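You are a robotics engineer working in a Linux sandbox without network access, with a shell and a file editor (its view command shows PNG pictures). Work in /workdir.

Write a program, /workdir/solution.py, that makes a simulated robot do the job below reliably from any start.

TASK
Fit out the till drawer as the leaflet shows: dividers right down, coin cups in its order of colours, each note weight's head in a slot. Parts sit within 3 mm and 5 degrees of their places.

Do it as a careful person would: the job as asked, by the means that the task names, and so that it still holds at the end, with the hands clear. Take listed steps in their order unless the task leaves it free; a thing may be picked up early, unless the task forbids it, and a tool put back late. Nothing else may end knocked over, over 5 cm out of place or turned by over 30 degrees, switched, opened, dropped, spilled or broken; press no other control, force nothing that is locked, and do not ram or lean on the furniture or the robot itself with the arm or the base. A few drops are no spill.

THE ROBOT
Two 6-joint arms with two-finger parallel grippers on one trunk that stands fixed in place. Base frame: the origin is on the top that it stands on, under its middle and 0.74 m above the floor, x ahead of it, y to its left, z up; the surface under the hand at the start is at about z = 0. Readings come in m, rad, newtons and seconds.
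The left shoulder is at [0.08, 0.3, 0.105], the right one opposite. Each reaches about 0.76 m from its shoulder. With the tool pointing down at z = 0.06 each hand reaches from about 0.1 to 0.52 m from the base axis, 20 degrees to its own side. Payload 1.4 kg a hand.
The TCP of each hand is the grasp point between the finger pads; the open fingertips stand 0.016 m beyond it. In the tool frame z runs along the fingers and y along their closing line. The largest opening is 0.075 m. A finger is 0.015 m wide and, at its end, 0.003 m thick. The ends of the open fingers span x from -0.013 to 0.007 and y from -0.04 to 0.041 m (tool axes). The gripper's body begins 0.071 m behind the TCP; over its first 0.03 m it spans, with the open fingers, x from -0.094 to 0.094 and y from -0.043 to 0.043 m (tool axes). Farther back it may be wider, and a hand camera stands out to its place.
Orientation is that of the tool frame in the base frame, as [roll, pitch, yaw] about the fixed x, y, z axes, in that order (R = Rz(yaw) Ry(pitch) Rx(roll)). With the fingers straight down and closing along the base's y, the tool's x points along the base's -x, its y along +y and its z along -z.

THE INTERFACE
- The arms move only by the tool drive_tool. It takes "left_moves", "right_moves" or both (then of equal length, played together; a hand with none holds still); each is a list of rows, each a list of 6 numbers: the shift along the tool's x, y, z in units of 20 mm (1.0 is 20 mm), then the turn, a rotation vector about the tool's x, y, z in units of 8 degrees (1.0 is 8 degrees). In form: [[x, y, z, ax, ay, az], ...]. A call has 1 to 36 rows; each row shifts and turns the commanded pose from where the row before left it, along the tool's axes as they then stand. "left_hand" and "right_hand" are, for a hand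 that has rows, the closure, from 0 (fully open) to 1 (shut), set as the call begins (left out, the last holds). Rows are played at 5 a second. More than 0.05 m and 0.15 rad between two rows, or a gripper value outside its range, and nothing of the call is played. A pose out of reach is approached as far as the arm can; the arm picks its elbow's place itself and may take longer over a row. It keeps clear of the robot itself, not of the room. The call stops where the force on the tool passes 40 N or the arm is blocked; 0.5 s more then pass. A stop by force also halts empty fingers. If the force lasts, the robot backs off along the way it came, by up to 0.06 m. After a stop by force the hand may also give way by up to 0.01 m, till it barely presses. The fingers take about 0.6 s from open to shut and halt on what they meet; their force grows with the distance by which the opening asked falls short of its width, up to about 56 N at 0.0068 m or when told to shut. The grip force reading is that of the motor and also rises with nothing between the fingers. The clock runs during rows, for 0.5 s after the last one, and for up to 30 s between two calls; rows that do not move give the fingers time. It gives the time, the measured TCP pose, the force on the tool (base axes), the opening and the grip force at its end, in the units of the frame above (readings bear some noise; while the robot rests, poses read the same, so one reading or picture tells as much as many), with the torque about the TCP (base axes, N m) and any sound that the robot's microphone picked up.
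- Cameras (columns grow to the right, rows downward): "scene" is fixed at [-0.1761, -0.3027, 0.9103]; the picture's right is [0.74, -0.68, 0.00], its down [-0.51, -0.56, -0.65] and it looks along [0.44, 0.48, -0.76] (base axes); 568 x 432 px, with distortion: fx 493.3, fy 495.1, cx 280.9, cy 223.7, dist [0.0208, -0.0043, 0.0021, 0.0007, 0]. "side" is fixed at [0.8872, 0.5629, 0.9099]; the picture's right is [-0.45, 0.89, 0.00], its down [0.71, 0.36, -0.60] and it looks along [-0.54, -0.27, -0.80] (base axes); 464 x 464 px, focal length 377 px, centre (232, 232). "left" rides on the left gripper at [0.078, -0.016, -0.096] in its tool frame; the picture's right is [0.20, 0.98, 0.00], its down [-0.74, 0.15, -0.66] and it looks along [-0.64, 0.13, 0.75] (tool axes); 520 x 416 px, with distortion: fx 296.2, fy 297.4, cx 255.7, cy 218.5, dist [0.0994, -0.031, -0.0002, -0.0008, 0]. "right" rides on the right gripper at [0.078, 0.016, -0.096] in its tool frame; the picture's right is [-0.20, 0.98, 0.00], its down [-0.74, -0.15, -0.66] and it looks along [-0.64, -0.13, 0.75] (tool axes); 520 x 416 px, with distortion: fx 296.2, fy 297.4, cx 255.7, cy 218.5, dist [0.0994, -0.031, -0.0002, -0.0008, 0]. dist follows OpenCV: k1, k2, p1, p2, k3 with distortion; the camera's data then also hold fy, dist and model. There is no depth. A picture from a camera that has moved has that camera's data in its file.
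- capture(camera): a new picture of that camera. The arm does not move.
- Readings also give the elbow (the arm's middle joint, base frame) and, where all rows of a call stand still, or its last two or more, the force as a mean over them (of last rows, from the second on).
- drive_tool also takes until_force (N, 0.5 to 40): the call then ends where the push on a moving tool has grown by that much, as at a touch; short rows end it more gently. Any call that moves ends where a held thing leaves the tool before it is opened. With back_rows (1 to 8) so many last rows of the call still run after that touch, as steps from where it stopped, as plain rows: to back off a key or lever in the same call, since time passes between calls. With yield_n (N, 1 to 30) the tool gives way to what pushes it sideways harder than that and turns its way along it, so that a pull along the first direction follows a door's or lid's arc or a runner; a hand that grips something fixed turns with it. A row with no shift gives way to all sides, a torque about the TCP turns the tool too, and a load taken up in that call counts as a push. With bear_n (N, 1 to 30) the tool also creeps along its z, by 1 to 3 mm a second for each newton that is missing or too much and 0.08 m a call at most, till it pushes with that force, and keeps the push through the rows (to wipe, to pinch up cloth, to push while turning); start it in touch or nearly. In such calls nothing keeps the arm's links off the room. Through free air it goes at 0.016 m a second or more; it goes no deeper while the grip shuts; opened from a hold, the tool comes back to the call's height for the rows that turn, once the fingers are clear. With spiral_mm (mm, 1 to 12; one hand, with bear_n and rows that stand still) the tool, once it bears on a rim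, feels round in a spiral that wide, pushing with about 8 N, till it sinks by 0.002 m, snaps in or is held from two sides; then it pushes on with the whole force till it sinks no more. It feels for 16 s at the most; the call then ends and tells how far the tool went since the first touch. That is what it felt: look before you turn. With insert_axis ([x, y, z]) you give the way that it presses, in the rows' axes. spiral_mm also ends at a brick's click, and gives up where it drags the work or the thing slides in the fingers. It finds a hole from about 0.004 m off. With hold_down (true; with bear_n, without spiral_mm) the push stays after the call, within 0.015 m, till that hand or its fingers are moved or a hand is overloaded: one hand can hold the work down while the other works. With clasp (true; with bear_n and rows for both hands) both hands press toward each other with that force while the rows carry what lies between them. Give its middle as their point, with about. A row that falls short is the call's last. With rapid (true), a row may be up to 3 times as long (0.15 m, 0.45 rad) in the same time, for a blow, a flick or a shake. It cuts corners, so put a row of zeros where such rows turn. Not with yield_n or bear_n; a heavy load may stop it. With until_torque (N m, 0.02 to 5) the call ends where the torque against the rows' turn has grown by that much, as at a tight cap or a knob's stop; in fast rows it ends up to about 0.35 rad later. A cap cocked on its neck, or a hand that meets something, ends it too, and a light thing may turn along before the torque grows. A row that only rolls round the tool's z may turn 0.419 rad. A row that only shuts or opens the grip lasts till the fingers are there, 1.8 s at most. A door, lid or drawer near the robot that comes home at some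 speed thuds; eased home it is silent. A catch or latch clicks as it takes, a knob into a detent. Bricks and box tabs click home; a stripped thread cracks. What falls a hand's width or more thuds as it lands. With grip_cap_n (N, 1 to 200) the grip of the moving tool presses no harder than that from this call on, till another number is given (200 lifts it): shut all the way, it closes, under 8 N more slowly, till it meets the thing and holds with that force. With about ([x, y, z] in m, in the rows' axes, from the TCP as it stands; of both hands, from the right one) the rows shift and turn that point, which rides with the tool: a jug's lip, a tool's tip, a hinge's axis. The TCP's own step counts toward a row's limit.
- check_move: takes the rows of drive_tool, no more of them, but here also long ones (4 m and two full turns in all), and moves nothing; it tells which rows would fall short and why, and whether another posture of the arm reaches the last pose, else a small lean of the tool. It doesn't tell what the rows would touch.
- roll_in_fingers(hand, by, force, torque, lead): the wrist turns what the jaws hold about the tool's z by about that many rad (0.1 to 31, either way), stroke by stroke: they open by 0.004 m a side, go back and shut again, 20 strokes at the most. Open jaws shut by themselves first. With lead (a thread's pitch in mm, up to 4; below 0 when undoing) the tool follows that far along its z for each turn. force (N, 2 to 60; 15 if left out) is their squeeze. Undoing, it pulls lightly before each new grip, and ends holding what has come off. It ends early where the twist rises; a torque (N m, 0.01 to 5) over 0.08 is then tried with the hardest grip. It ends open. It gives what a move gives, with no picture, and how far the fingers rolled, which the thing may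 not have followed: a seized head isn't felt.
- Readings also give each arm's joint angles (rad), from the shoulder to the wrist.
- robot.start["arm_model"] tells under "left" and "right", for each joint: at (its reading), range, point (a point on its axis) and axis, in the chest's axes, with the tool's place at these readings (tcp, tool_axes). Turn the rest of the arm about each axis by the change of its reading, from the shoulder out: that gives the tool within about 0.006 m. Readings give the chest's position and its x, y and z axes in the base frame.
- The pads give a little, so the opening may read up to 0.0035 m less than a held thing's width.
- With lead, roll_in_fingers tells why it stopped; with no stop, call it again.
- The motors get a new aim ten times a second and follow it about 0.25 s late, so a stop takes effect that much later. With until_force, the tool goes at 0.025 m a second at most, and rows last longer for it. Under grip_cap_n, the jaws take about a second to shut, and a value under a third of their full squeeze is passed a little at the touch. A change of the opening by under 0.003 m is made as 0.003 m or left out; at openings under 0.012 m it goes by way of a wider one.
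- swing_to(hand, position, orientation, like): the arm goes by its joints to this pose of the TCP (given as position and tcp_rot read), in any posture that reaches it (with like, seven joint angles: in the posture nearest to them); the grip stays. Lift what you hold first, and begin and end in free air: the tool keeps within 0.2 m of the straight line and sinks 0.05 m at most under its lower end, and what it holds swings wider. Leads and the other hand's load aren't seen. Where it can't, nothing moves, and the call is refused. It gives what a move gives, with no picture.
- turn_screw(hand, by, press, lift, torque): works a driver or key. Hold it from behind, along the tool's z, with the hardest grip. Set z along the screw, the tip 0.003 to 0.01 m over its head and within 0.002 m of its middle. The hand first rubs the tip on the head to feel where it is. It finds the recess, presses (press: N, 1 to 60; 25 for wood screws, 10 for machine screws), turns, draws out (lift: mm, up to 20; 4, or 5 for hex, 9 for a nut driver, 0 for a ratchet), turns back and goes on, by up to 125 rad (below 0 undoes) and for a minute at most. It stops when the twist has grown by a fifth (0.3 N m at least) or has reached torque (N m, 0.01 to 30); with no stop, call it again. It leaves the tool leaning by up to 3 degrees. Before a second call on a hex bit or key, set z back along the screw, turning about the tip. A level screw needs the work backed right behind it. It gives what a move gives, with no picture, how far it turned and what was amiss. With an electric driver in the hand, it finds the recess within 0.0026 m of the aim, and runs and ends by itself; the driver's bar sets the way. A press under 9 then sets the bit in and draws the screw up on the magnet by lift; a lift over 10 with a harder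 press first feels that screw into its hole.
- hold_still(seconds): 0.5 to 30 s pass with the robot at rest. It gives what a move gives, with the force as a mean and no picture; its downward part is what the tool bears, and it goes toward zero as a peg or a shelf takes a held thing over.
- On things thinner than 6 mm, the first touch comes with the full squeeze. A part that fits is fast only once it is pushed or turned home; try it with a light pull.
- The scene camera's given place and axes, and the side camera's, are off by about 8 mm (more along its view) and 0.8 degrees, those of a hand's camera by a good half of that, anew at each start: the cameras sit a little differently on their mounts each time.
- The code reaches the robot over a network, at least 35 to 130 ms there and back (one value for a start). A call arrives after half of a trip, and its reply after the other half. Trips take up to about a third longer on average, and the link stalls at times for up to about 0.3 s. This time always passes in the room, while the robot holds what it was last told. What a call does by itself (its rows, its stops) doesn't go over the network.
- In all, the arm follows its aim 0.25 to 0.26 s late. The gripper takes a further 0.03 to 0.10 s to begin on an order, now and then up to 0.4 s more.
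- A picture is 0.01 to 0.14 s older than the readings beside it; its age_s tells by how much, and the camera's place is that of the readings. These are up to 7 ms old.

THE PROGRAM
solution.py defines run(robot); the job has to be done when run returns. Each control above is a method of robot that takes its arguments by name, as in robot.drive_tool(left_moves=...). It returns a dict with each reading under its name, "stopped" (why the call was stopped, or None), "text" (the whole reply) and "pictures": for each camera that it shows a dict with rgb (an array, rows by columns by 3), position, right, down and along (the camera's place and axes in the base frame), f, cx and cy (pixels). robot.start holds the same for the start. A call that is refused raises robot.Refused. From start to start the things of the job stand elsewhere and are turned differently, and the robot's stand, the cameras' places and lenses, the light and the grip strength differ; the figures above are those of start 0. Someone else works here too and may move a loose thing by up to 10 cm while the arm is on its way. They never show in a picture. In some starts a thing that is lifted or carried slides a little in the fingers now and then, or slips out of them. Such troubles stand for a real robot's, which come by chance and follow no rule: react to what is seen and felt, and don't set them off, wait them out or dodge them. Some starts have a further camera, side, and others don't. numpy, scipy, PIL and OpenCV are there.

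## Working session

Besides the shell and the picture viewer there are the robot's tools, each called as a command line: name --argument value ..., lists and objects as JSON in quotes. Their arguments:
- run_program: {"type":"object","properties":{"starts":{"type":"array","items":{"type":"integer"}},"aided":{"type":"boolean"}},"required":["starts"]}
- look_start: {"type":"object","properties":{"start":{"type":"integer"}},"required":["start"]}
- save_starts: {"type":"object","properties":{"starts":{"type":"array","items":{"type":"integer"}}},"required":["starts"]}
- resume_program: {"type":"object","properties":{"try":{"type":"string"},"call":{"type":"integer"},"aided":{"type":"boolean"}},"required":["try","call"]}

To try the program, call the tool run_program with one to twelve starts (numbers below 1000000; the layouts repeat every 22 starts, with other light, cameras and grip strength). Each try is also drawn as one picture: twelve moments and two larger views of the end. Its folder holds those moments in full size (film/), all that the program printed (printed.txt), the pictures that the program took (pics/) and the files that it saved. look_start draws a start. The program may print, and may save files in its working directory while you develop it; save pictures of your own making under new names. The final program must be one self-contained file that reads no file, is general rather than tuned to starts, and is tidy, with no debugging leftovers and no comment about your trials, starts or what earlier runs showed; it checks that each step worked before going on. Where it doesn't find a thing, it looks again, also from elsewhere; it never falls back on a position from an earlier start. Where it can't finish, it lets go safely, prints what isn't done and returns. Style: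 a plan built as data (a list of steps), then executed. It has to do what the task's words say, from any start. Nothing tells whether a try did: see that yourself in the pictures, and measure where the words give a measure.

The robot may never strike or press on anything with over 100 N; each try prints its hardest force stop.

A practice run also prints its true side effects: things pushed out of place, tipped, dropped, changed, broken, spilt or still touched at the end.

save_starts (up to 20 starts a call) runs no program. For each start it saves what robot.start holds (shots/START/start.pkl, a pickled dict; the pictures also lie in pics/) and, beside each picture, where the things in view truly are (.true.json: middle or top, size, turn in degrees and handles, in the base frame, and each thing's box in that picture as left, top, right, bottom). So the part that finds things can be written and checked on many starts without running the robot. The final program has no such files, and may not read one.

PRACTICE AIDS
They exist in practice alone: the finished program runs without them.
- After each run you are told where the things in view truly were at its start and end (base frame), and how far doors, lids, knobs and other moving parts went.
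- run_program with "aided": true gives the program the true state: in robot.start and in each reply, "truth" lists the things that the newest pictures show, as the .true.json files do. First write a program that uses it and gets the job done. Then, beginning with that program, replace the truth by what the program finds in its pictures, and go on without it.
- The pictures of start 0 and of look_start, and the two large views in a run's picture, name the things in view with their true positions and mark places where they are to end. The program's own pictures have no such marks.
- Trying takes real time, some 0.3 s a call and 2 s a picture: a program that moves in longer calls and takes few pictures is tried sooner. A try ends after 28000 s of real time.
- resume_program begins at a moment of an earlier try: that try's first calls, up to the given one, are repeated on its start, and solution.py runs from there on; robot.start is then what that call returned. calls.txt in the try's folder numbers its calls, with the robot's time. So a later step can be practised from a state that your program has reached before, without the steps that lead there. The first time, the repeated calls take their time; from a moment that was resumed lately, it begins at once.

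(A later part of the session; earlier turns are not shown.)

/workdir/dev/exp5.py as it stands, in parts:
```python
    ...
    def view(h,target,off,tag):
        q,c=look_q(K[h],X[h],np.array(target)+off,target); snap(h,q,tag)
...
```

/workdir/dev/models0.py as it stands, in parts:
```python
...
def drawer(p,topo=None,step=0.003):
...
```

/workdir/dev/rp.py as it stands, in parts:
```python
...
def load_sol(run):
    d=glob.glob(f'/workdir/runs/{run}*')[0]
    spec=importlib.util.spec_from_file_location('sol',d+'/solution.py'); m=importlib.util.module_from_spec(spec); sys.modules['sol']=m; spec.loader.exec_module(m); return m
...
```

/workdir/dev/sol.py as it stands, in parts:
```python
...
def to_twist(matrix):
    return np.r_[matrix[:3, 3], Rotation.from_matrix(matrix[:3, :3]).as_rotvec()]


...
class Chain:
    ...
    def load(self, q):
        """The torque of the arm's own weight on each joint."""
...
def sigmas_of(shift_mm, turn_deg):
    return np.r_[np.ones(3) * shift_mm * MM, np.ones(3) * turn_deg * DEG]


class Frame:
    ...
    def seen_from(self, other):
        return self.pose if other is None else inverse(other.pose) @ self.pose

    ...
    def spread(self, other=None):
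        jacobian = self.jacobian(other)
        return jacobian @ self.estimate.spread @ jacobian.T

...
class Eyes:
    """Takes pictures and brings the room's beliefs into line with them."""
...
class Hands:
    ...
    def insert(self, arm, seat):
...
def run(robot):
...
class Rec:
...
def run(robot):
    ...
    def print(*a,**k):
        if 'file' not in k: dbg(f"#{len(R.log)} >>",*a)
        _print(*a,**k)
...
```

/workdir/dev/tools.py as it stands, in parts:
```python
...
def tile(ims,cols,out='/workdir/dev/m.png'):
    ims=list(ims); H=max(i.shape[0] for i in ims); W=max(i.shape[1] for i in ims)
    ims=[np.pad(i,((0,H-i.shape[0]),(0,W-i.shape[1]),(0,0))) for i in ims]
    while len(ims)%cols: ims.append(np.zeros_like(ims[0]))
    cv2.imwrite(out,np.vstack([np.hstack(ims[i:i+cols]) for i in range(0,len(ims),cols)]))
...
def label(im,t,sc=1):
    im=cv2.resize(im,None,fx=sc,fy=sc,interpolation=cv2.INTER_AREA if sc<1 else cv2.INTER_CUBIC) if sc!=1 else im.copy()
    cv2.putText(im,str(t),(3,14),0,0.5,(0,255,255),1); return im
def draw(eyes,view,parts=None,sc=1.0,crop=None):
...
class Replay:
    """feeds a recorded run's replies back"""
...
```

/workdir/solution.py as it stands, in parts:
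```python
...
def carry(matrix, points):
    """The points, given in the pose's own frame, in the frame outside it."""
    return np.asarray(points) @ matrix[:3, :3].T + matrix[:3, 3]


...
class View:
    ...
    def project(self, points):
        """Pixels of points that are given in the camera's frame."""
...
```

```bash
cd /workdir && cat src/k_hands.py src/l_job.py; cat dev/rp.py dev/inst.py dev/rec.py dev/tools.py
```

```text
# ---------------------------------------------------------------- the ways into the seats

# A way has points of the thing to watch, the pose where it hovers, how far the points may be off there, and stages.
# A stage has a path, which should bring the points below a height and within a leeway, in so many tries.
# All is against the seat, in millimetres and degrees.  The soft arm lags far behind a thing that it drags,
# so a path that ends at a stop leads well beyond it.
Way = namedtuple("Way", "probes hover leeway stages")
Stage = namedtuple("Stage", "path pace below tries leeway", defaults=(1, np.inf))
OVER = (RIM - FLOOR) / MM


def spot(x=0.0, y=0.0, z=0.0, about_x=0.0, about_y=0.0):
    return pose(np.multiply((x, y, z), MM), np.multiply((about_x, about_y, 0), DEG))


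def divider_way(half, side, last_stages):
    """Leaning, the divider dips one lower edge into its grooves, is drawn against their walls and set upright."""
    lean = -10 * side
    enter = [spot(0, -4 * side, OVER - 4, lean), spot(0, 10 * side, OVER - 4, lean),
             spot(0, 3 * side, OVER - 6), spot(0, 0, OVER - 11)]
    return Way([(half, 0, 0), (-half, 0, 0)], spot(0, -4 * side, OVER + 6, lean), (0.9, 2.2, 3),
               [Stage(enter, EASY, OVER - 5), *last_stages])


def long_way(side):
    """The long divider ends well centred, for its notches must meet the short ones."""
    return divider_way(169, side, [Stage([spot(z=3)], EASY, 8, 6, (0.7, np.inf))])


def short_way(side):
    """Half way down, the short divider is drawn to and fro till its notch takes the long one."""
    return divider_way(116, side, [Stage([spot(z=26)], EASY, 32),
                                   Stage([spot(x * side, 0, 17) for x in (0, 10, -10, 0)], SLOW, 21, 4),
                                   Stage([spot(z=0)], EASY, 6, 2)])


def cup_way(side):
    """Tipped, the cup dips one corner into its pocket, is drawn into the pocket's corner and set level."""
    tip = (3.5, 3 * side)
    enter = [spot(-3 * side, 3.5, 44, *tip), spot(8 * side, -8, 44, *tip), spot(3 * side, -3, 40), spot(z=34)]
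    return Way(CUP.corners[::2] / MM, spot(-3 * side, 3.5, OVER + 7, *tip), (2, 2, 3),
               [Stage(enter, EASY, 42), Stage([spot(z=1)], EASY, 6, 2)])


WEIGHT_WAY = Way([(0, 52, 0), (0, -10, 0)], spot(z=OVER + 5), (0.9, 0.9, 3),
                 [Stage([spot(z=OVER - 10)], EASY, OVER - 5), Stage([spot(z=2)], EASY, 6, 5, (1.3, 1.3))])
WAYS = {LONG: [long_way(1), long_way(-1)], SHORT: [short_way(1), short_way(-1)],
        CUP: [cup_way(1), cup_way(-1)], WEIGHT: [WEIGHT_WAY]}


# ---------------------------------------------------------------- taking, fitting in and letting go

class Hands:
    """Works with one hand while the other one's camera watches."""

    def __init__(self, room, eyes, scout):
        self.room, self.eyes, self.scout = room, eyes, scout

    def look(self, arms, watched):
        """Measures these things with these hands' cameras.  Gives those that were seen."""
        return {part for arm in arms for part, found in self.eyes.track(self.eyes.take(arm.hand), watched).items()
                if is_good(found)}

    def pick(self, leg):
        arm, part, grip = leg.arm, leg.part, leg.grip
        self.scout.park(self.room.other(arm))
        self.room.travel(arm, arm.chain.solve(lifted(part.pose @ grip.pose, RISE)), grip.opening)
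        planned = part.pose
        for turn in range(4):
            if not self.look([arm], [part]) or np.abs(to_twist(inverse(planned) @ part.pose) / sigmas_of(15, 10)).max() > 1:
                part.doubted = True
                raise Trouble(f"the {part.name} is not where it was")
            above = lifted(part.pose @ grip.pose, 32 * MM)
            if turn > 0 and np.linalg.norm((above - arm.tool.pose)[:2, 3]) < 2 * MM:
                break
            arm.settle(above)
        arm.glide([lifted(arm.tool.pose, (part.pose @ grip.pose - arm.tool.pose)[2, 3])], EASY)
        arm.set_fingers(0)
        if abs(arm.opening + 1 * MM - grip.width) > 2.5 * MM:
            part.doubted = True
            self.withdraw(arm, grip.opening)
            raise Trouble(f"the fingers did not get the {part.name}")
        spin = 30 if len(part.shape.posts) else 0.3
        part.attach(arm.tool)
        part.loosen(sigmas_of([1, 6, 1], [4, 1, 5]), grip.spot)
        part.expect(inverse(grip.pose), sigmas_of([50, 0.2, 50], [0.3, 30, spin]), grip.spot)
        arm.held, part.grip = part, grip
        arm.glide([lifted(arm.tool.pose, height) for height in (20 * MM, RISE)], BRISK)

    def withdraw(self, arm, opening):
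        arm.relax()
        arm.set_fingers(opening)
        arm.rise(RISE - 10 * MM)

    def let_go(self, arm, parent, floor):
        """Opens the fingers and rises.  The thing is then taken to stand on this floor of the parent."""
        part, grip = arm.held, arm.held.grip
        part.attach(parent)
        part.loosen(sigmas_of([1, 1, 5], [3, 3, 1]))
        part.expect(flat_pose(*part.local[:2, 3], yaw_of(part.local), floor), sigmas_of([50, 50, 1], [1, 1, 30]))
        arm.held = part.grip = None
        self.withdraw(arm, min(grip.width + 14 * MM, FULL_OPENING))
        part.doubted = part not in self.look([self.room.other(arm), arm], [self.room.drawer, part])

    def tool_for(self, arm, place):
        return place @ inverse(arm.held.local)

    def bring(self, arm, place):
        """Carries the held thing over a place, and brings the other hand's camera to see it there."""
        watcher, part = self.room.other(arm), arm.held
        self.room.travel(arm, arm.chain.solve(self.tool_for(arm, lifted(place, RISE + 5 * MM))))
        down = arm.chain.solve(self.tool_for(arm, place))
        avoid = [np.concatenate(both) for both in zip(self.room.body(arm), self.room.body(arm, down))]
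        points = carry(lifted(place, OVER * MM), part.balls(np.eye(4))[0])
        for posture in self.room.vantages(watcher, points, (0.2, 0.55), None, avoid)[::10]:
            try:
                self.room.travel(watcher, posture)
                break
            except Trouble:
                continue

    def check(self, arm, share=0.15):
        """Measures the drawer and the held thing, which may have slid by this share of a large slide."""
        arm.held.jog(share)
        arm.tool.strain()
        self.room.drawer.jog(0.15)
        return self.look([self.room.other(arm), arm], [self.room.drawer, arm.held])

    def misses(self, arm, seat, way, wanted=np.eye(4)):
        """How far the held thing's points are from where they would be at the wanted pose, in millimetres."""
        place = inverse(seat) @ arm.held.seen_from(self.room.drawer)
        return carry(place - wanted, np.multiply(way.probes, MM)) / MM

    def ease(self, arm, seat, way):
        """How far the arm stays from its limits on this way; below zero if the hand would touch something."""
        places = np.array([lifted(way.hover, 18 * MM), way.hover, *way.stages[0].path, spot(z=20), spot()])
        postures = arm.chain.solve(self.tool_for(arm, self.room.drawer.pose @ seat @ places))
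        margin = arm.margin(postures).min()
        if margin > 0 and self.room.clearance(arm, postures[-2:], load=False, alone=True).min() < 0:
            return -1
        return margin

    def hover(self, arm, seat, way):
        for _ in range(5):
            arm.settle(self.tool_for(arm, self.room.drawer.pose @ seat @ way.hover))
            self.check(arm)
            if (np.abs(self.misses(arm, seat, way, way.hover)) < way.leeway).all():
                return

    def go_through(self, arm, seat, way):
        """Plays the stages, the first one from where the thing hovers.  Tells whether all of them worked."""
        for stage in way.stages:
            for _ in range(stage.tries):
                origin = arm.held.pose @ inverse(way.hover) if stage is way.stages[0] else self.room.drawer.pose @ seat
                arm.glide(self.tool_for(arm, origin @ stage.path), stage.pace)
                self.check(arm)
                misses = self.misses(arm, seat, way)
                worked = misses[:, 2].max() < stage.below
                if worked and (np.abs(misses[:, :2]) < stage.leeway).all() or np.ptp(misses[:, 2]) > 12:
                    break
            if not worked:
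                return False
        return True

    def insert(self, arm, seat):
        part, drawer = arm.held, self.room.drawer
        for _ in range(3):
            planned = drawer.pose
            self.bring(arm, planned @ seat)
            if drawer not in self.check(arm, 1):
                self.scout.locate(drawer)
            elif np.abs(to_twist(inverse(planned) @ drawer.pose) / sigmas_of(15, 5)).max() < 1:
                break
        else:
            raise Trouble("the drawer is not seen")
        for turn in range(6):
            ways = [way for way in WAYS[part.shape] if self.ease(arm, seat, way) > 0.01]
            if not ways:
                raise Trouble(f"the {part.name} cannot be fitted with this grip")
            way = sorted(ways, key=lambda way: -self.ease(arm, seat, way))[turn % len(ways)]
            self.hover(arm, seat, way)
            if self.go_through(arm, seat, way):
                return self.let_go(arm, drawer, FLOOR)
            arm.rise((OVER + 12 - self.misses(arm, seat, way)[:, 2].min()) * MM)
            self.check(arm)
        raise Trouble(f"the {part.name} did not go in")

    def set_down(self, arm, place):
        self.bring(arm, place)
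        self.check(arm, 1)
        for height in (10 * MM, 5 * MM):
            arm.settle(self.tool_for(arm, lifted(place, height)))
            self.check(arm)
        arm.glide([lifted(arm.tool.pose, -2 * MM - arm.held.pose[2, 3])], SLOW)
        self.check(arm)
        self.let_go(arm, None, 0)


# ---------------------------------------------------------------- the job

Step = namedtuple("Step", "title places")            # places: for each thing of the step, the seats that it may take


def make_plan(room, colours):
    """The leaflet's steps, in its order."""
    return [Step("the long divider", {room.dividers[0]: [LONG_SEAT]}),
            Step("the short dividers", {divider: SHORT_SEATS for divider in room.dividers[1:]}),
            Step("the coin cups", {room.cups[colour]: [seat] for colour, seat in zip(colours, CUP_SEATS)}),
            Step("the note weights", {weight: WEIGHT_SEATS for weight in room.weights})]


def ways_round(part, seat):
    """The poses in which a thing fills its seat: some are the same from both ends."""
    return [seat, seat @ HALF_TURN] if part.shape in (LONG, CUP) else [seat]


class Fitter:
    """Carries out the steps, checks each one and recovers from what goes wrong."""

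    def __init__(self, robot):
        self.room = Room(robot)
        self.eyes = Eyes(robot, self.room)
        self.scout = Scout(self.room, self.eyes)
        self.hands = Hands(self.room, self.eyes, self.scout)
        self.planner = Planner(self.room)

    def sits_in(self, part, seat):
        if not part.known or part.parent is not self.room.drawer:
            return False
        tolerance = sigmas_of([1.3 if part.shape is LONG else 2.6, 2.6, 3.5], 4)
        return any((np.abs(to_twist(inverse(place) @ part.local)) < tolerance).all() for place in ways_round(part, seat))

    def open_places(self, step):
        """The things of the step that are not yet in place, each with the seats that are still free."""
        return {part: [seat for seat in seats if not any(self.sits_in(other, seat) for other in step.places)]
                for part, seats in step.places.items() if not any(self.sits_in(part, seat) for seat in seats)}

    def advance(self, places):
        """Makes the easiest move that brings one of these things nearer to its seat."""
        drawer = self.room.drawer
        legs = [self.planner.next_leg(part, [drawer.pose @ place for seat in seats for place in ways_round(part, seat)])
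                for part, seats in places.items()]
        if not any(legs):
            for part in places:
                part.doubted = True
            raise Trouble("no hand can make the next move")
        leg = min(filter(None, legs), key=lambda leg: leg.cost)
        if not leg.part.inspected:
            return self.scout.locate(leg.part)
        seat = inverse(drawer.pose) @ leg.place
        self.hands.pick(leg)
        if leg.final:
            self.hands.insert(leg.arm, seat)
        else:
            self.hands.set_down(leg.arm, leg.place)

    def put_away(self):
        """Sets down on the table whatever a hand still holds."""
        for arm in self.room.arms.values():
            if arm.held is not None:
                self.scout.park(self.room.other(arm))
                self.hands.set_down(arm, self.planner.resting_place(arm))

    def carry_out(self, step):
        for _ in range(6 + 6 * len(step.places)):
            try:
                self.put_away()
                for part in self.room.parts:
                    if part.doubted:
                        self.scout.locate(part)
                if not self.open_places(step):
                    return
                self.advance(self.open_places(step))
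            except Trouble as trouble:
                print(f"{step.title}: {trouble}; trying again")
        raise Trouble("too many tries failed")

    def finish(self):
        for arm in self.room.arms.values():
            self.scout.park(arm)


def run(robot):
    fitter = Fitter(robot)
    left = ["all of it"]
    try:
        fitter.scout.find(fitter.room.parts)
        plan = make_plan(fitter.room, fitter.scout.read_leaflet())
        for part in (fitter.room.drawer, fitter.room.rack):
            fitter.scout.locate(part)
        for index, step in enumerate(plan):
            left = [step.title for step in plan[index:]]
            fitter.carry_out(step)
        print("The drawer is fitted out.")
    except Trouble as trouble:
        print(f"Not done: {', '.join(left)} ({trouble}).")
    fitter.finish()
"""replay a run with the run's own solution and keep drawn views: rp.py RUN idx..."""
import sys; sys.path.insert(0,'/workdir/dev')
from tools import *
import importlib.util,os
def load_sol(run):
    d=glob.glob(f'/workdir/runs/{run}*')[0]
    spec=importlib.util.spec_from_file_location('sol',d+'/solution.py'); m=importlib.util.module_from_spec(spec); sys.modules['sol']=m; spec.loader.exec_module(m); return m
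if __name__=='__main__':
    run=sys.argv[1]; idx=[int(a) for a in sys.argv[2:]]
    sol=load_sol(run); R=Replay(run,max(idx)+1); os.chdir('/tmp'); ims=[]
    tr=sol.Eyes.track
    def track(self,view,*a):
        r=tr(self,view,*a)
        if R.i-1 in idx: ims.append(label(draw(self,view,sc=float(os.environ.get("SC",1.2))),R.i-1))
        return r
    sol.Eyes.track=track
    try: sol.run(R)
    except End: pass
    tile(ims,2)

import time
def f1(x): return '['+' '.join(f'{v:.1f}' for v in np.ravel(x))+']'
def things_of(R):
    seen={}
    for r in [R.start]+[e['reply'] for e in R.log]:
        for x in r.get('truth') or []: seen[(x['name'],*np.round(x['centre'],2))]=x
    return list(seen.values())
def wrapm(obj,name,before=None,after=None):
    f=getattr(obj,name)
    def g(*a,**k):
        if before: before(*a,**k)
        r=f(*a,**k)
        if after: after(r,*a,**k)
        return r
    setattr(obj,name,g)
def instrument(R,F):
    room,eyes,scout,hands=F.room,F.eyes,F.scout,F.hands; t0=time.time()
    S={'seat':None,'fits':[]}
    wrapm(eyes,'track',after=lambda r,v,*a: S['fits'].append(' '.join(f"{p.name[0]}{f.score*100:.0f}" for p,f in r.items() if p is room.drawer or p is S.get('part'))))
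    def pk(leg): S['part']=leg.part; dbg(f"#{len(R.log)} PICK {leg.part.name} {leg.arm.hand} cost {leg.cost:.1f} final {leg.final} spot {f1(leg.grip.spot[:3,3]*1e3)} lean {np.arcsin((inverse(leg.grip.spot)@leg.grip.pose)[2,0])/DEG:.0f} t={time.time()-t0:.0f}")
    def tw(T): d=to_twist(T); return f1(d[:3]*1e3)+f1(d[3:]/DEG)
    for a in room.arms.values():
        def sf(o,a=a,**k):
            if o==0 and S.get('leg'): S['at']=tw(inverse(S['leg'].part.pose@S['leg'].grip.pose)@a.tool.pose)
        wrapm(a,'set_fingers',sf,lambda r,o,a=a,**k: o==0 and dbg('   at grip',S['at'],*S['fits'][-2:],f'opening {a.opening*1e3:.1f}'))
        wrapm(a,'settle',lambda T,a=a: S.update(what='hov'))
        wrapm(a,'glide',lambda P,*x,**k: S.update(what=f'go{len(P)}'))
        wrapm(a,'rise',after=lambda *x: S.update(what='up'))
        wrapm(a,'send',after=lambda r,*x,**k: r or dbg(f"#{len(R.log)} STOP",R.log[-1]['reply']['stopped'],R.log[-1]['reply']['text'][:160].replace('\n',' ')))
    wrapm(hands,'pick',lambda leg:(pk(leg),S.update(leg=leg,seat=None)))
    wrapm(hands,'insert',lambda arm,seat:(S.update(seat=seat),S.pop('way',0)))
    wrapm(hands,'set_down',lambda arm,place:(S.update(seat=None),dbg('   set down at',tw(place))))
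    wrapm(hands,'hover',lambda arm,seat,way: S.update(way=way))
    wrapm(scout,'locate',lambda p: dbg(f"#{len(R.log)} locate",p.name,end=' '),lambda r,p: dbg(f"-> #{len(R.log)}",tw(p.pose) if p.known else None))
    wrapm(hands,'let_go',after=lambda r,arm,parent,fl: dbg(f"#{len(R.log)} LEFT",tw(S['part'].local if S['seat'] is None else inverse(S['seat'])@S['part'].local),*S['fits'][-2:]))
    def chk(r,arm,*a):
        if S['seat'] is None or 'way' not in S: dbg(f"#{len(R.log)}",tw(arm.held.pose),*S['fits'][-2:]); return
        way=S['way']; what=S.pop('what',''); d=hands.misses(arm,S['seat'],way,way.hover if what=='hov' else np.eye(4))
        T=inverse(S['seat'])@arm.held.seen_from(room.drawer); g=arm.held.grip
        Fo=[e['reply'] for e in R.log if e['call']=='drive_tool'][-1][arm.hand+'_ft_force']; h=to_twist(inverse(g.spot)@inverse(g.pose@arm.held.local)@g.spot)/sigmas_of(1,1)
        dbg(f"#{len(R.log)} {what}",f1(d[0])+f1(d[-1]),f'r{to_twist(T)[3]/DEG:.0f} h'+','.join(f'{v:.0f}' for v in h[[0,2,4,5]]),f'F{Fo[2]:.0f}',*S['fits'][-2:])
    wrapm(hands,'check',after=chk)
    return S
_run=run; _Fitter=Fitter; _print=print
def run(robot):
    global Fitter,print
    R=Rec(robot)
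    def Fitter(r): F=_Fitter(r); instrument(R,F); return F
    def print(*a,**k):
        if 'file' not in k: dbg(f"#{len(R.log)} >>",*a)
        _print(*a,**k)
    try: _run(R)
    finally: R.start['all']=things_of(R); R.save()


# ---- dev: recorder and truth helpers
import pickle
class Rec:
    def __init__(s,robot): s.robot=robot; s.start=robot.start; s.Refused=robot.Refused; s.log=[]; s.truth=robot.start.get('truth'); s.tag=''
    def __getattr__(s,name):
        f=getattr(s.robot,name)
        def call(**k):
            r=f(**k); e={a:b for a,b in r.items() if a!='pictures'}
            e['pictures']={c:{**p,'rgb':cv2.imencode('.png',p['rgb'],[cv2.IMWRITE_PNG_COMPRESSION,1])[1]} for c,p in r.get('pictures',{}).items()}
            s.log.append(dict(call=name,args=k,reply=e,tag=s.tag))
            if r.get('truth'): s.truth=r['truth']
            return r
        return call
    def save(s): pickle.dump((s.start,s.log),open('log.pkl','wb'))
def true_pose(t):
    T=flat_pose(*t['centre'][:2],t['yaw']*DEG,t['foot_top_z'][0])
    return T@flat_pose(0,0.013) if t['name']=='till drawer' else T
SHAPES={'till drawer':DRAWER,'divider rack':RACK,'long divider':LONG,'short divider':SHORT,'coin cup':CUP,'note weight':WEIGHT,'till drawer leaflet':Shape([(-210,210,-97,97,0,265)],spacing=50)}
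def truth_for(room,things):
    """true poses for each part (lists of alternatives)"""
    out={}
    for p in room.parts:
        nm={'drawer':'till drawer','rack':'divider rack','leaflet':'till drawer leaflet'}.get(p.name,'coin cup' if 'cup' in p.name else p.name)
        out[p]=[true_pose(t)@(flat_pose(0,-0.097)@LEAFLET_LEAN if p.name=='leaflet' else np.eye(4)) for t in things if t['name']==nm]
    return out
def off_by(p,T,Ts):
    best=None
    for U in Ts:
        for F in [U]+([U@flat_pose(0,0,np.pi)] if 'cup' in p.name or 'long' in p.name else []):
            d=to_twist(inverse(F)@T); d=np.r_[d[:3]*1e3,d[3:]/DEG]
            if best is None or np.abs(d[:3]).sum()+np.abs(d[3:]).sum()*0.2<np.abs(best[:3]).sum()+np.abs(best[3:]).sum()*0.2: best=d
    return best
_dbg=[]
def dbg(*a,**k):
    if not _dbg: _dbg.append(open('dbg.txt','w'))
    print(*a,file=_dbg[0],flush=True,**k)
import sys, pickle, glob, json, time
sys.path.insert(0,'/workdir/dev')
import numpy as np, cv2
np.set_printoptions(precision=3,suppress=True,linewidth=180)
def tile(ims,cols,out='/workdir/dev/m.png'):
    ims=list(ims); H=max(i.shape[0] for i in ims); W=max(i.shape[1] for i in ims)
    ims=[np.pad(i,((0,H-i.shape[0]),(0,W-i.shape[1]),(0,0))) for i in ims]
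    while len(ims)%cols: ims.append(np.zeros_like(ims[0]))
    cv2.imwrite(out,np.vstack([np.hstack(ims[i:i+cols]) for i in range(0,len(ims),cols)]))
def start(s): return pickle.load(open(f'/workdir/shots/{s}/start.pkl','rb'))
def truth(s):
    out={}
    for f in glob.glob(f'/workdir/shots/{s}/pics/*.true.json'):
        for t in json.load(open(f))['things']: out[(t['name'],*t['centre'])]=t
    return list(out.values())
def load(run):
    st,log=pickle.load(open(glob.glob(f'/workdir/runs/{run}*/log.pkl')[0],'rb'))
    for e in log:
        for p in e['reply']['pictures'].values(): p['rgb']=cv2.imdecode(p['rgb'],1)
    return st,log
def pics(log): return [(i,c,p) for i,e in enumerate(log) for c,p in e['reply']['pictures'].items()]
def label(im,t,sc=1):
    im=cv2.resize(im,None,fx=sc,fy=sc,interpolation=cv2.INTER_AREA if sc<1 else cv2.INTER_CUBIC) if sc!=1 else im.copy()
    cv2.putText(im,str(t),(3,14),0,0.5,(0,255,255),1); return im
def draw(eyes,view,parts=None,sc=1.0,crop=None):
    import sol
    im=cv2.resize((view.image[:,:,::-1]*255).astype(np.uint8),None,fx=sc,fy=sc,interpolation=cv2.INTER_CUBIC)
    for p in parts or eyes.room.parts:
        if not p.known: continue
        L=sol.outline(view,p.shape,p.seen_from(view.camera),eyes.hider(view,p))
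        for q,w in zip(L.pixels,L.inward): cv2.circle(im,tuple(np.round(((q+.5)*sc-.5)*8).astype(int)),5,(0,255,0) if w else (255,0,255),-1,cv2.LINE_AA,3)
    if crop: x,y,w,h=[int(c*sc) for c in crop]; im=im[y:y+h,x:x+w]
    return im
RUNS=['010_start46']+[f'011_start{s}' for s in (66,47,48,53,54,58,60,62,64,65)]
class End(BaseException): pass
class Replay:
    """feeds a recorded run's replies back"""
    class Refused(Exception): pass
    def __init__(s,run,upto=None): s.start,s.log=load(run); s.i=0; s.upto=upto or len(s.log)
    def __getattr__(s,name):
        def call(**k):
            if s.i>=s.upto: raise End
            e=s.log[s.i]; s.i+=1
            if e['call']!=name: print('diverged at',s.i,name,e['call']); raise End
            if e['reply'].get('refused'): raise s.Refused(e['reply']['refused'])
            return e['reply']
        return call
```

```bash
cd /workdir && cat runs/021_start0/dbg.txt | head -70; ls runs/021_start0; cat runs/021_start0/printed.txt | head -30
```

```text
#38 locate drawer -> #40 [349.6 302.3 0.0][0.0 -0.1 -95.2]
#40 locate rack -> #42 [324.8 654.2 0.3][0.1 0.1 -81.2]
#42 PICK long divider left cost 2.7 final True spot [-22.0 0.0 33.0] lean -32 t=79
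   at grip [-2.2 0.4 -2.9][0.2 -0.2 -0.2] l67 l67 opening 5.0
#56 [303.5 304.3 83.6][-1.1 1.9 85.5] d66 l68 d71 l62
#59 hov [-1.6 1.4 -3.0][-1.6 0.9 0.3] r-9 h1,2,-1,-0 F1 d66 l72 d69 l62
#62 hov [-0.0 -0.3 -1.4][-0.0 0.5 -0.1] r-10 h1,2,-1,-0 F2 d66 l74 d69 l61
#65 go4 [-0.9 -0.8 39.1][-0.9 -0.9 40.3] r-0 h1,2,-1,-0 F2 d66 l71 d69 l60
#68 go1 [1.5 -0.6 1.5][1.5 -1.1 2.7] r-0 h0,3,-1,-0 F1 d68 l75 d62 l59
#71 go1 [2.0 0.7 2.2][2.0 -1.2 2.1] r0 h0,3,-1,-0 F-1 d68 l75 d63 l60
#74 go1 [0.6 0.2 2.9][0.6 -1.2 2.0] r-0 h0,3,-1,-0 F-2 d68 l77 d63 l58
#79 LEFT [5.0 -6.5 -1.8][1.7 -0.3 0.6] d68 l83 d71 l69
#79 PICK long divider left cost 1.3 final True spot [22.0 0.0 33.0] lean -8 t=155
   at grip [-0.4 -1.1 0.4][0.3 -0.2 -0.2] l54 l54 opening 5.4
#93 [302.7 304.8 83.0][5.1 -4.8 84.6] d72 l75 d74 l72
#96 hov [3.4 0.8 -0.0][3.4 -1.2 -0.1] r-10 h3,-1,7,0 F1 d72 l80 d71 l72
#99 hov [-1.9 1.5 -0.7][-1.9 0.4 0.5] r-10 h3,-1,7,0 F1 d74 l81 d71 l72
#102 hov [0.2 0.8 0.4][0.2 -0.4 1.1] r-10 h3,-1,7,0 F1 d74 l82 d71 l70
#105 go4 [-0.1 5.3 51.6][-0.1 4.6 49.5] r-0 h3,-1,7,0 F10 d74 l80 d71 l73
#108 up [-1.0 6.7 63.1][-1.0 6.1 62.3] r0 h3,-1,7,0 F-3 d74 l80 d72 l72
#111 hov [-0.9 -1.0 -0.8][-0.9 -1.8 1.0] r9 h3,-1,7,0 F1 d73 l80 d73 l61
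#114 hov [-0.1 -1.4 -1.6][-0.1 -2.9 -0.3] r10 h3,-1,7,0 F1 d73 l76 d73 l63
#117 hov [0.1 0.5 -1.2][0.1 0.3 -1.0] r10 h3,-1,7,0 F1 d73 l81 d72 l62
#120 go4 [-0.5 -0.5 40.7][-0.4 -1.9 48.1] r-0 h3,-1,6,0 F3 d74 l80 d70 l68
#123 up [-1.7 1.3 60.6][-1.6 2.3 69.4] r-0 h3,-1,6,0 F-3 d73 l78 d74 l70
#126 hov [0.8 3.0 0.5][0.8 2.3 2.0] r-10 h3,-2,6,0 F2 d74 l82 d71 l68
#129 hov [-1.7 1.0 -2.0][-1.6 -0.3 1.4] r-10 h3,-2,6,0 F1 d74 l81 d70 l68
#132 hov [-0.5 0.8 -0.6][-0.5 -0.2 0.2] r-10 h3,-2,6,0 F1 d74 l81 d71 l68
#135 go4 [-8.7 5.1 34.7][-8.3 5.6 50.2] r1 h3,-2,5,0 F3 d76 l82 d70 l71
#138 up [-8.7 6.7 62.4][-8.5 7.7 75.5] r1 h3,-2,5,0 F-3 d74 l80 d74 l71
#141 hov [-1.4 -2.6 -0.1][-1.4 -2.7 -0.2] r9 h3,-2,5,0 F2 d74 l80 d72 l62
#144 hov [-0.1 0.2 0.7][-0.1 -1.8 1.3] r10 h4,-2,5,0 F2 d73 l81 d72 l61
#147 go4 [-0.6 -0.8 46.3][-0.6 -1.8 48.3] r-1 h3,-2,5,0 F3 d74 l81 d69 l68
#150 up [-1.8 1.5 61.4][-1.8 1.8 64.5] r-1 h3,-2,5,0 F-4 d74 l79 d73 l69
#153 hov [0.1 2.7 -0.3][0.1 0.7 0.9] r-10 h3,-2,4,0 F1 d74 l81 d70 l71
#156 hov [-0.9 0.9 -1.1][-0.9 0.1 0.1] r-10 h3,-2,4,0 F2 d74 l82 d70 l70
#159 go4 [-9.1 5.2 33.2][-8.7 7.4 50.3] r1 h3,-2,4,0 F2 d75 l81 d70 l74
#162 up [-10.1 7.0 60.8][-9.7 9.7 78.2] r1 h3,-2,4,0 F-1 d75 l82 d74 l69
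#165 hov [-1.6 -1.1 -1.3][-1.6 -2.7 1.9] r9 h4,-2,4,0 F1 d74 l79 d72 l62
#168 hov [-0.7 0.0 -1.3][-0.7 -1.8 -0.3] r10 h4,-2,4,0 F1 d74 l81 d72 l66
#171 go4 [-0.8 -0.7 43.3][-0.7 -2.7 48.3] r-0 h4,-2,3,0 F3 d74 l80 d69 l69
#174 up [-2.2 2.4 60.5][-2.1 1.2 66.8] r0 h4,-2,3,0 F-5 d75 l79 d73 l69
#174 >> the long divider: the long divider did not go in; trying again
#175 >> the long divider: no place to set down the long divider; trying again
#175 >> the long divider: no place to set down the long divider; trying again
#175 >> the long divider: no place to set down the long divider; trying again
#175 >> the long divider: no place to set down the long divider; trying again
#175 >> the long divider: no place to set down the long divider; trying again
#175 >> the long divider: no place to set down the long divider; trying again
#175 >> the long divider: no place to set down the long divider; trying again
#175 >> the long divider: no place to set down the long divider; trying again
#175 >> the long divider: no place to set down the long divider; trying again
#175 >> the long divider: no place to set down the long divider; trying again
#175 >> Not done: the long divider, the short dividers, the coin cups, the note weights (too many tries failed).
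calls.txt
dbg.txt
film
film.png
log.pkl
pics
printed.txt
solution.py
the long divider: the long divider did not go in; trying again
the long divider: no place to set down the long divider; trying again
the long divider: no place to set down the long divider; trying again
the long divider: no place to set down the long divider; trying again
the long divider: no place to set down the long divider; trying again
the long divider: no place to set down the long divider; trying again
the long divider: no place to set down the long divider; trying again
the long divider: no place to set down the long divider; trying again
the long divider: no place to set down the long divider; trying again
the long divider: no place to set down the long divider; trying again
the long divider: no place to set down the long divider; trying again
Not done: the long divider, the short dividers, the coin cups, the note weights (too many tries failed).
```

```bash
cd /workdir && cat > dev/t.py <<'E'
import sys; sys.path.insert(0,'/workdir/dev')
from rp import *
sol=load_sol('021'); R=Replay('021',80); os.chdir('/tmp'); ims=[]
np.set_printoptions(precision=1,suppress=True)
def tw(T): d=sol.to_twist(T); return np.r_[d[:3]*1e3,d[3:]/sol.DEG]
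G={}
def show(tag):
    room=G.get('room')
    if room and R.i>72:
        p=room.dividers[0]
        print(R.i,tag,tw(p.seen_from(room.drawer)),'sd',np.sqrt(np.diag(p.spread(room.drawer)))/sol.sigmas_of(1,1),'drawer',tw(room.drawer.pose))
def w(cls,name):
    f=getattr(cls,name)
    def g(self,*a,**k):
        if isinstance(self,sol.Eyes): G['room']=self.room
        r=f(self,*a,**k); show(name+' '+(getattr(a[1],'name','') if len(a)>1 else '')); return r
    setattr(cls,name,g)
for c,n in [(sol.Eyes,'believe'),(sol.Frame,'attach'),(sol.Frame,'expect'),(sol.Frame,'loosen'),(sol.Arm,'send')]: w(c,n)
tr=sol.Eyes.track
def track(self,view,*a):
    r=tr(self,view,*a)
    if R.i-1 in (72,73,77,78): ims.append(label(draw(self,view,sc=1.5),R.i-1))
    return r
sol.Eyes.track=track
try: sol.run(R)
except End: pass
tile(ims,2)
E
python dev/t.py
```

```text
73 believe drawer [  -0.5  -42.2   11.1   -0.4    0.2 -179.8] sd [2.  2.  1.3 0.4 0.7 0.5] drawer [349.4 302.2  -0.1   0.   -0.1 -95.1]
73 believe long divider [  -0.6  -41.8   10.    -0.4    0.3 -179.7] sd [0.4 0.3 0.4 0.1 0.1 0.1] drawer [349.4 302.2  -0.1   0.   -0.1 -95.1]
74 believe drawer [  -0.4  -42.5   10.4   -0.3    0.3 -179.7] sd [0.3 0.2 0.3 0.1 0.1 0.1] drawer [349.6 302.1  -0.1   0.   -0.1 -95.1]
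74 loosen  [  -0.4  -42.5   10.4   -0.3    0.3 -179.7] sd [9.2 0.3 8.6 0.3 8.  0.3] drawer [349.6 302.1  -0.1   0.   -0.1 -95.1]
74 believe long divider [  -0.6  -42.5   10.4   -0.2    0.2 -179.8] sd [0.2 0.2 0.2 0.1 0.1 0.1] drawer [349.6 302.1  -0.1   0.   -0.1 -95.1]
74 attach  [  -0.6  -42.5   10.4   -0.2    0.2 -179.8] sd [0.2 0.2 0.2 0.1 0.1 0.1] drawer [349.6 302.1  -0.1   0.   -0.1 -95.1]
74 loosen  [  -0.6  -42.5   10.4   -0.2    0.2 -179.8] sd [1. 1. 5. 3. 3. 1.] drawer [349.6 302.1  -0.1   0.   -0.1 -95.1]
74 expect  [  -0.6  -42.5    8.1   -0.     0.  -179.8] sd [1.  1.  1.  0.9 0.9 1. ] drawer [349.6 302.1  -0.1   0.   -0.1 -95.1]
75 send  [  -0.6  -42.5    8.1   -0.     0.  -179.8] sd [1.  1.  1.  0.9 0.9 1. ] drawer [349.6 302.1  -0.1   0.   -0.1 -95.1]
76 send  [  -0.6  -42.5    8.1   -0.     0.  -179.8] sd [1.  1.  1.  0.9 0.9 1. ] drawer [349.6 302.1  -0.1   0.   -0.1 -95.1]
77 send  [  -0.6  -42.5    8.1   -0.     0.  -179.8] sd [1.  1.  1.  0.9 0.9 1. ] drawer [349.6 302.1  -0.1   0.   -0.1 -95.1]
78 believe drawer [  -0.5  -42.5    8.1   -0.     0.  -179.7] sd [1.  1.  1.  0.9 0.9 1. ] drawer [349.5 302.1  -0.1   0.   -0.1 -95.1]
78 believe long divider [  -0.6  -42.8    6.6   -0.3   -1.6 -179.6] sd [0.5 0.6 0.5 0.4 0.2 0.2] drawer [349.5 302.1  -0.1   0.   -0.1 -95.1]
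79 believe drawer [  -0.6  -42.9    6.6   -0.3   -1.6 -179.6] sd [0.5 0.6 0.5 0.4 0.2 0.2] drawer [349.7 302.1  -0.1   0.   -0.1 -95.1]
79 loosen  [  -0.6  -42.9    6.6   -0.3   -1.6 -179.6] sd [6.  6.  0.5 0.4 0.2 1.2] drawer [349.7 302.1  -0.1   0.   -0.1 -95.1]
79 believe long divider [  -5.   -36.5    6.2   -0.5   -2.6 -179.4] sd [2.7 2.3 0.5 0.4 0.2 0.6] drawer [349.7 302.1  -0.1   0.   -0.1 -95.1]
80 send  [  -5.   -36.5    6.2   -0.5   -2.6 -179.4] sd [2.7 2.3 0.5 0.4 0.2 0.6] drawer [349.7 302.1  -0.1   0.   -0.1 -95.1]
```

View /workdir/dev/m.png

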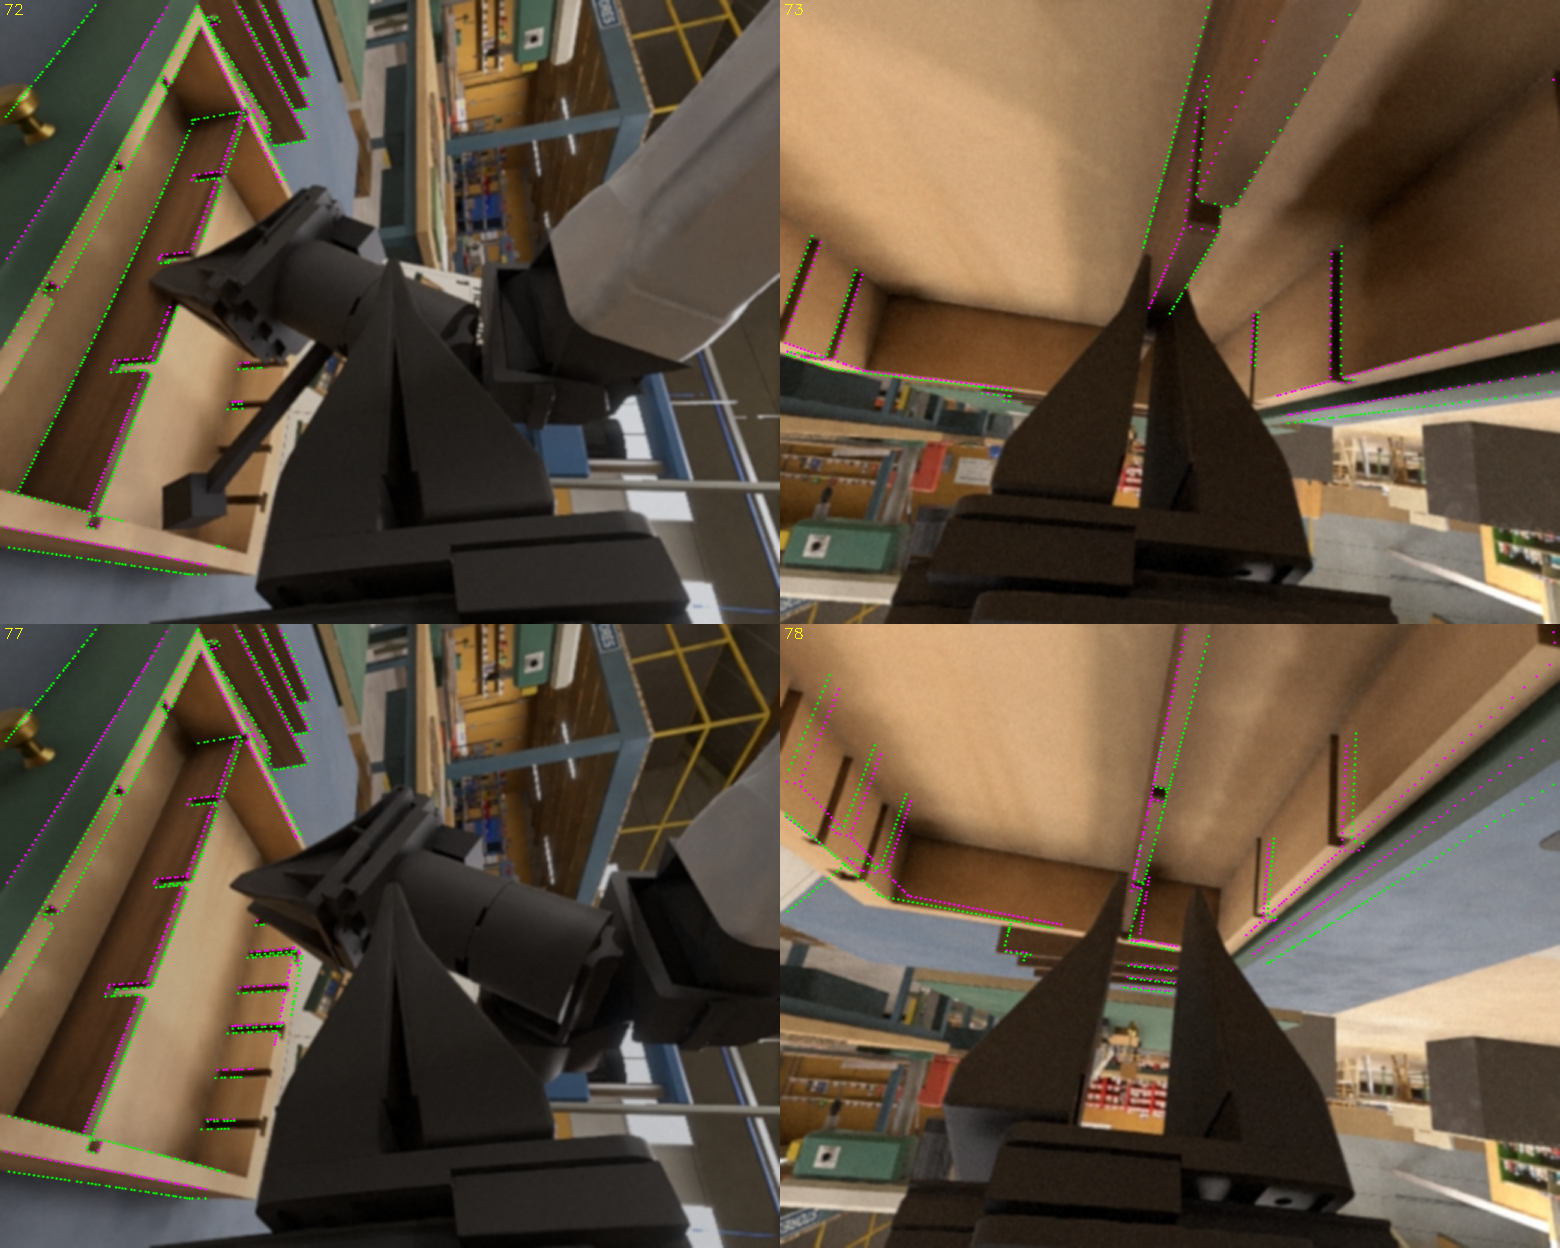

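```bash
cd /workdir && grep -l spiral dev/*.py; grep -n "spiral\|bear_n" runs/*/solution.py | cut -c1-170 | head; cat > dev/t.py <<'E'
import sys; sys.path.insert(0,'/workdir/dev')
from rp import *
sol=load_sol('021'); R=Replay('021',172); os.chdir('/tmp'); ims=[]
tr=sol.Eyes.track
def track(self,view,*a):
    r=tr(self,view,*a)
    if R.i-1 in (103,118,145,169):
        room=self.room
        for x in (-167,167):
            c=view.project(sol.carry(room.drawer.seen_from(view.camera),np.array([[x*1e-3,-0.043,0.062]])))[0]
            w=100; x0=int(np.clip(c[0]-w/2,0,520-w)); y0=int(np.clip(c[1]-w/2,0,416-w))
            ims.append(label(draw(self,view,parts=[room.dividers[0]],sc=4,crop=(x0,y0,w,w)),f'{R.i-1} x={x}'))
    return r
sol.Eyes.track=track
try: sol.run(R)
except End: pass
tile(ims,4)
E
python dev/t.py
```

```text
(no output)
```

View /workdir/dev/m.png

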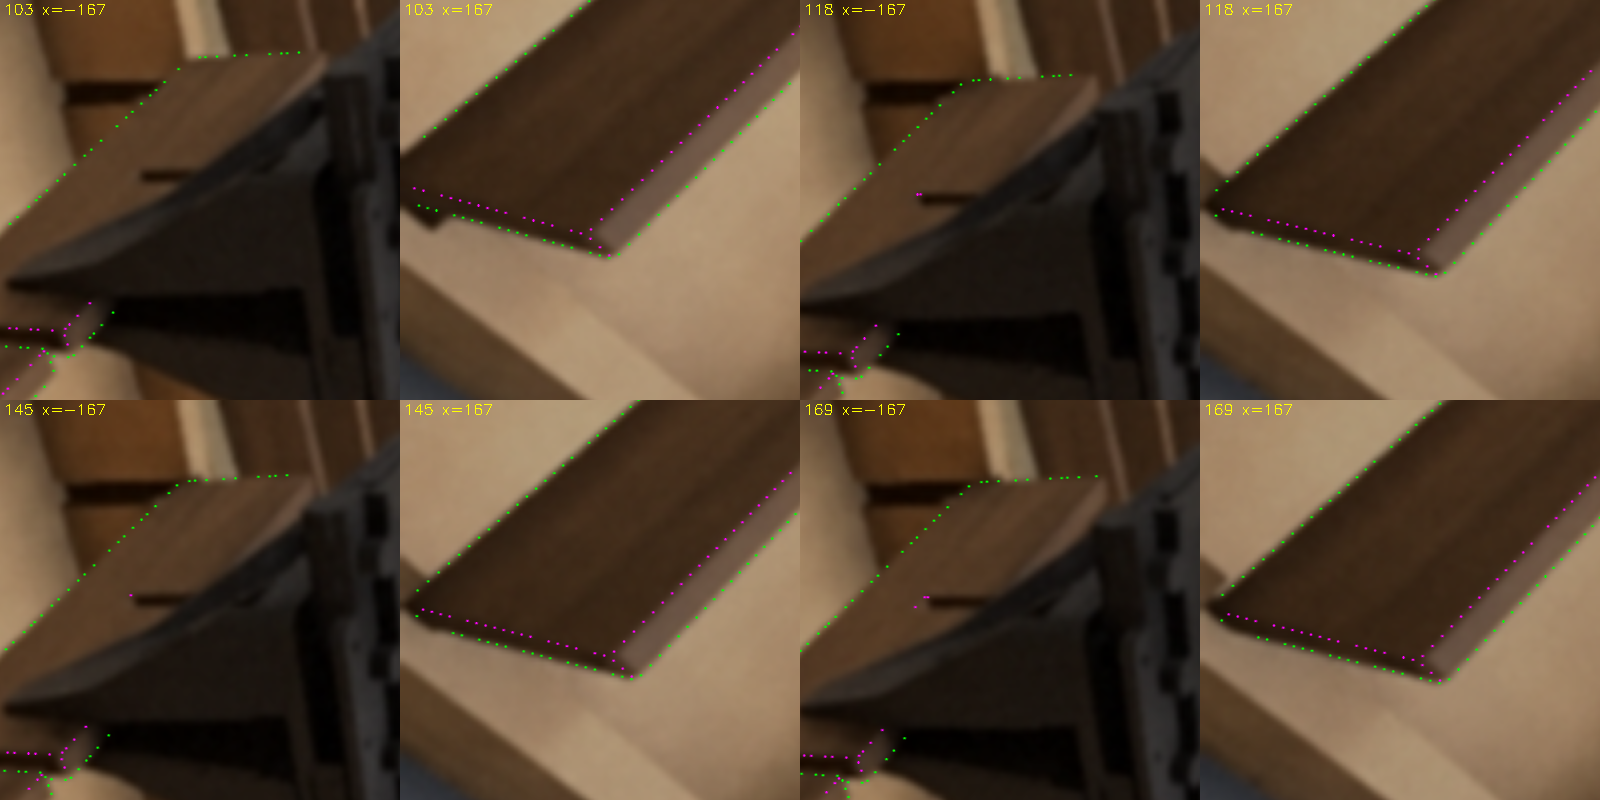

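```bash
cd /workdir && cat > dev/t.py <<'E'
import sys; sys.path.insert(0,'/workdir/dev')
from rp import *
st,log=pickle.load(open(glob.glob('/workdir/runs/021*/log.pkl')[0],'rb'))
last=None
for i,e in enumerate(log):
    if i<54 or e['call']!='capture' or e['args']['camera']!='right': continue
    T={t['name']:t for t in e['reply'].get('truth') or []}
    d,l=T.get('till drawer'),T.get('long divider')
    if d and l:
        a=np.radians(d['yaw']); r=(np.array(l['centre'][:2])-d['centre'][:2])@np.array([[np.cos(a),-np.sin(a)],[np.sin(a),np.cos(a)]])*1e3-[0,13-43]
        print(i+2,d['centre'],d['yaw'],'| rel',r.round(1),l['yaw'],np.array(l['foot_top_z'])*1e3-8, log[i-1]['reply'].get('left_ft_force'))
print(l)
E
python dev/t.py
```

```text
56 [0.343, 0.311, 0.033] -95.0 | rel [ 2. -4.] 85.0 [ 71. 128.] [3.4, 0.7, 0.8]
59 [0.343, 0.311, 0.033] -95.0 | rel [ 1.8 -2. ] 85.0 [ 55. 105.] [-0.1, 0.5, 1.4]
62 [0.343, 0.311, 0.033] -95.0 | rel [ 0.7 -1.1] 84.0 [ 57. 104.] [-0.2, 0.9, 1.6]
65 [0.343, 0.311, 0.033] -95.0 | rel [1.6 0. ] 85.0 [40. 87.] [-0.3, -1.7, 1.6]
68 [0.343, 0.311, 0.033] -95.0 | rel [-1.4 -0.2] 85.0 [ 2. 50.] [0.2, 0.5, 1.3]
71 [0.343, 0.311, 0.033] -95.0 | rel [-1.4 -0.2] 85.0 [ 3. 49.] [-3.2, 3.1, -1.3]
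74 [0.343, 0.311, 0.033] -95.0 | rel [-0.4 -0.1] 85.0 [ 3. 50.] [0.3, 1.5, -2.1]
79 [0.343, 0.311, 0.033] -95.0 | rel [-0.4 -0.1] 85.0 [ 0. 46.] [-0.5, -0.9, -1.8]
93 [0.345, 0.313, 0.033] -96.0 | rel [ 6.7 -5.5] 84.0 [ 58. 140.] [3.5, -0.7, 0.9]
96 [0.345, 0.313, 0.033] -96.0 | rel [-1.7 -1.4] 84.0 [ 58. 106.] [0.1, 0.4, 1.4]
99 [0.345, 0.313, 0.033] -96.0 | rel [ 3.3 -1.8] 84.0 [ 57. 107.] [0.0, 0.6, 1.3]
102 [0.345, 0.313, 0.033] -96.0 | rel [ 1.3 -1. ] 84.0 [ 58. 107.] [-0.6, 1.6, 1.1]
105 [0.345, 0.313, 0.033] -96.0 | rel [ 1.8 -6. ] 84.0 [52. 98.] [-1.8, 1.4, 9.6]
108 [0.345, 0.313, 0.033] -96.0 | rel [ 2. -8.] 84.0 [ 63. 111.] [-0.5, -0.1, -3.3]
111 [0.345, 0.313, 0.033] -96.0 | rel [2.1 0.1] 84.0 [ 57. 107.] [-0.5, 0.9, 1.4]
114 [0.345, 0.313, 0.033] -96.0 | rel [1.  0.9] 84.0 [ 56. 106.] [0.6, 0.6, 1.2]
117 [0.345, 0.313, 0.033] -96.0 | rel [ 1.4 -2. ] 84.0 [ 57. 105.] [0.9, 1.3, 1.2]
120 [0.345, 0.313, 0.033] -96.0 | rel [ 1.1 -0. ] 84.0 [41. 97.] [4.5, 2.7, 2.6]
123 [0.345, 0.313, 0.033] -96.0 | rel [ 2.5 -2.9] 84.0 [ 61. 118.] [-0.2, -0.6, -3.1]
126 [0.345, 0.313, 0.033] -96.0 | rel [ 0.6 -4.1] 84.0 [ 59. 108.] [0.1, 1.1, 1.8]
129 [0.345, 0.313, 0.033] -96.0 | rel [ 2.4 -1.9] 84.0 [ 56. 108.] [0.7, 1.3, 1.0]
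132 [0.345, 0.313, 0.033] -96.0 | rel [ 1.3 -1. ] 84.0 [ 57. 106.] [-1.2, 1.0, 1.0]
135 [0.345, 0.313, 0.033] -96.0 | rel [ 8.8 -6.3] 84.0 [35. 99.] [-1.8, 1.6, 2.6]
138 [0.345, 0.313, 0.033] -96.0 | rel [ 9.  -8.3] 84.0 [ 62. 124.] [-1.0, 1.0, -3.2]
141 [0.345, 0.313, 0.033] -96.0 | rel [2.  1.1] 84.0 [ 58. 106.] [-0.3, 1.6, 1.5]
144 [0.345, 0.313, 0.033] -96.0 | rel [ 1.3 -1. ] 84.0 [ 58. 107.] [-0.3, 0.5, 1.8]
147 [0.345, 0.313, 0.033] -96.0 | rel [2.1 0.1] 84.0 [46. 97.] [4.0, 2.5, 2.6]
150 [0.345, 0.313, 0.033] -96.0 | rel [ 2.5 -2.9] 84.0 [ 62. 113.] [-0.8, 0.7, -3.7]
153 [0.345, 0.313, 0.033] -96.0 | rel [ 1.5 -3. ] 84.0 [ 58. 107.] [0.2, 1.4, 1.0]
156 [0.345, 0.313, 0.033] -96.0 | rel [ 2.4 -1.9] 84.0 [ 57. 106.] [-0.8, 0.9, 2.0]
159 [0.345, 0.313, 0.033] -96.0 | rel [ 8.9 -7.3] 83.0 [33. 99.] [-2.3, 0.8, 1.6]
162 [0.345, 0.313, 0.033] -96.0 | rel [10.1 -9.2] 83.0 [ 61. 126.] [-0.5, 0.9, -1.2]
165 [0.345, 0.313, 0.033] -96.0 | rel [2.1 0.1] 84.0 [ 56. 107.] [-0.5, 0.8, 0.9]
168 [0.345, 0.313, 0.033] -96.0 | rel [2.1 0.1] 84.0 [ 56. 105.] [-0.3, 0.6, 1.1]
171 [0.345, 0.313, 0.033] -96.0 | rel [ 1.1 -0. ] 84.0 [43. 97.] [3.9, 2.6, 3.0]
174 [0.345, 0.313, 0.033] -96.0 | rel [ 2.5 -2.9] 84.0 [ 61. 115.] [-1.0, 0.4, -4.8]
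{'name': 'long divider', 'centre': [0.312, 0.314, 0.096], 'size': [0.338, 0.006, 0.046], 'yaw': 84.0, 'tilt': 1, 'foot_top_z': [0.069, 0.123]}
```

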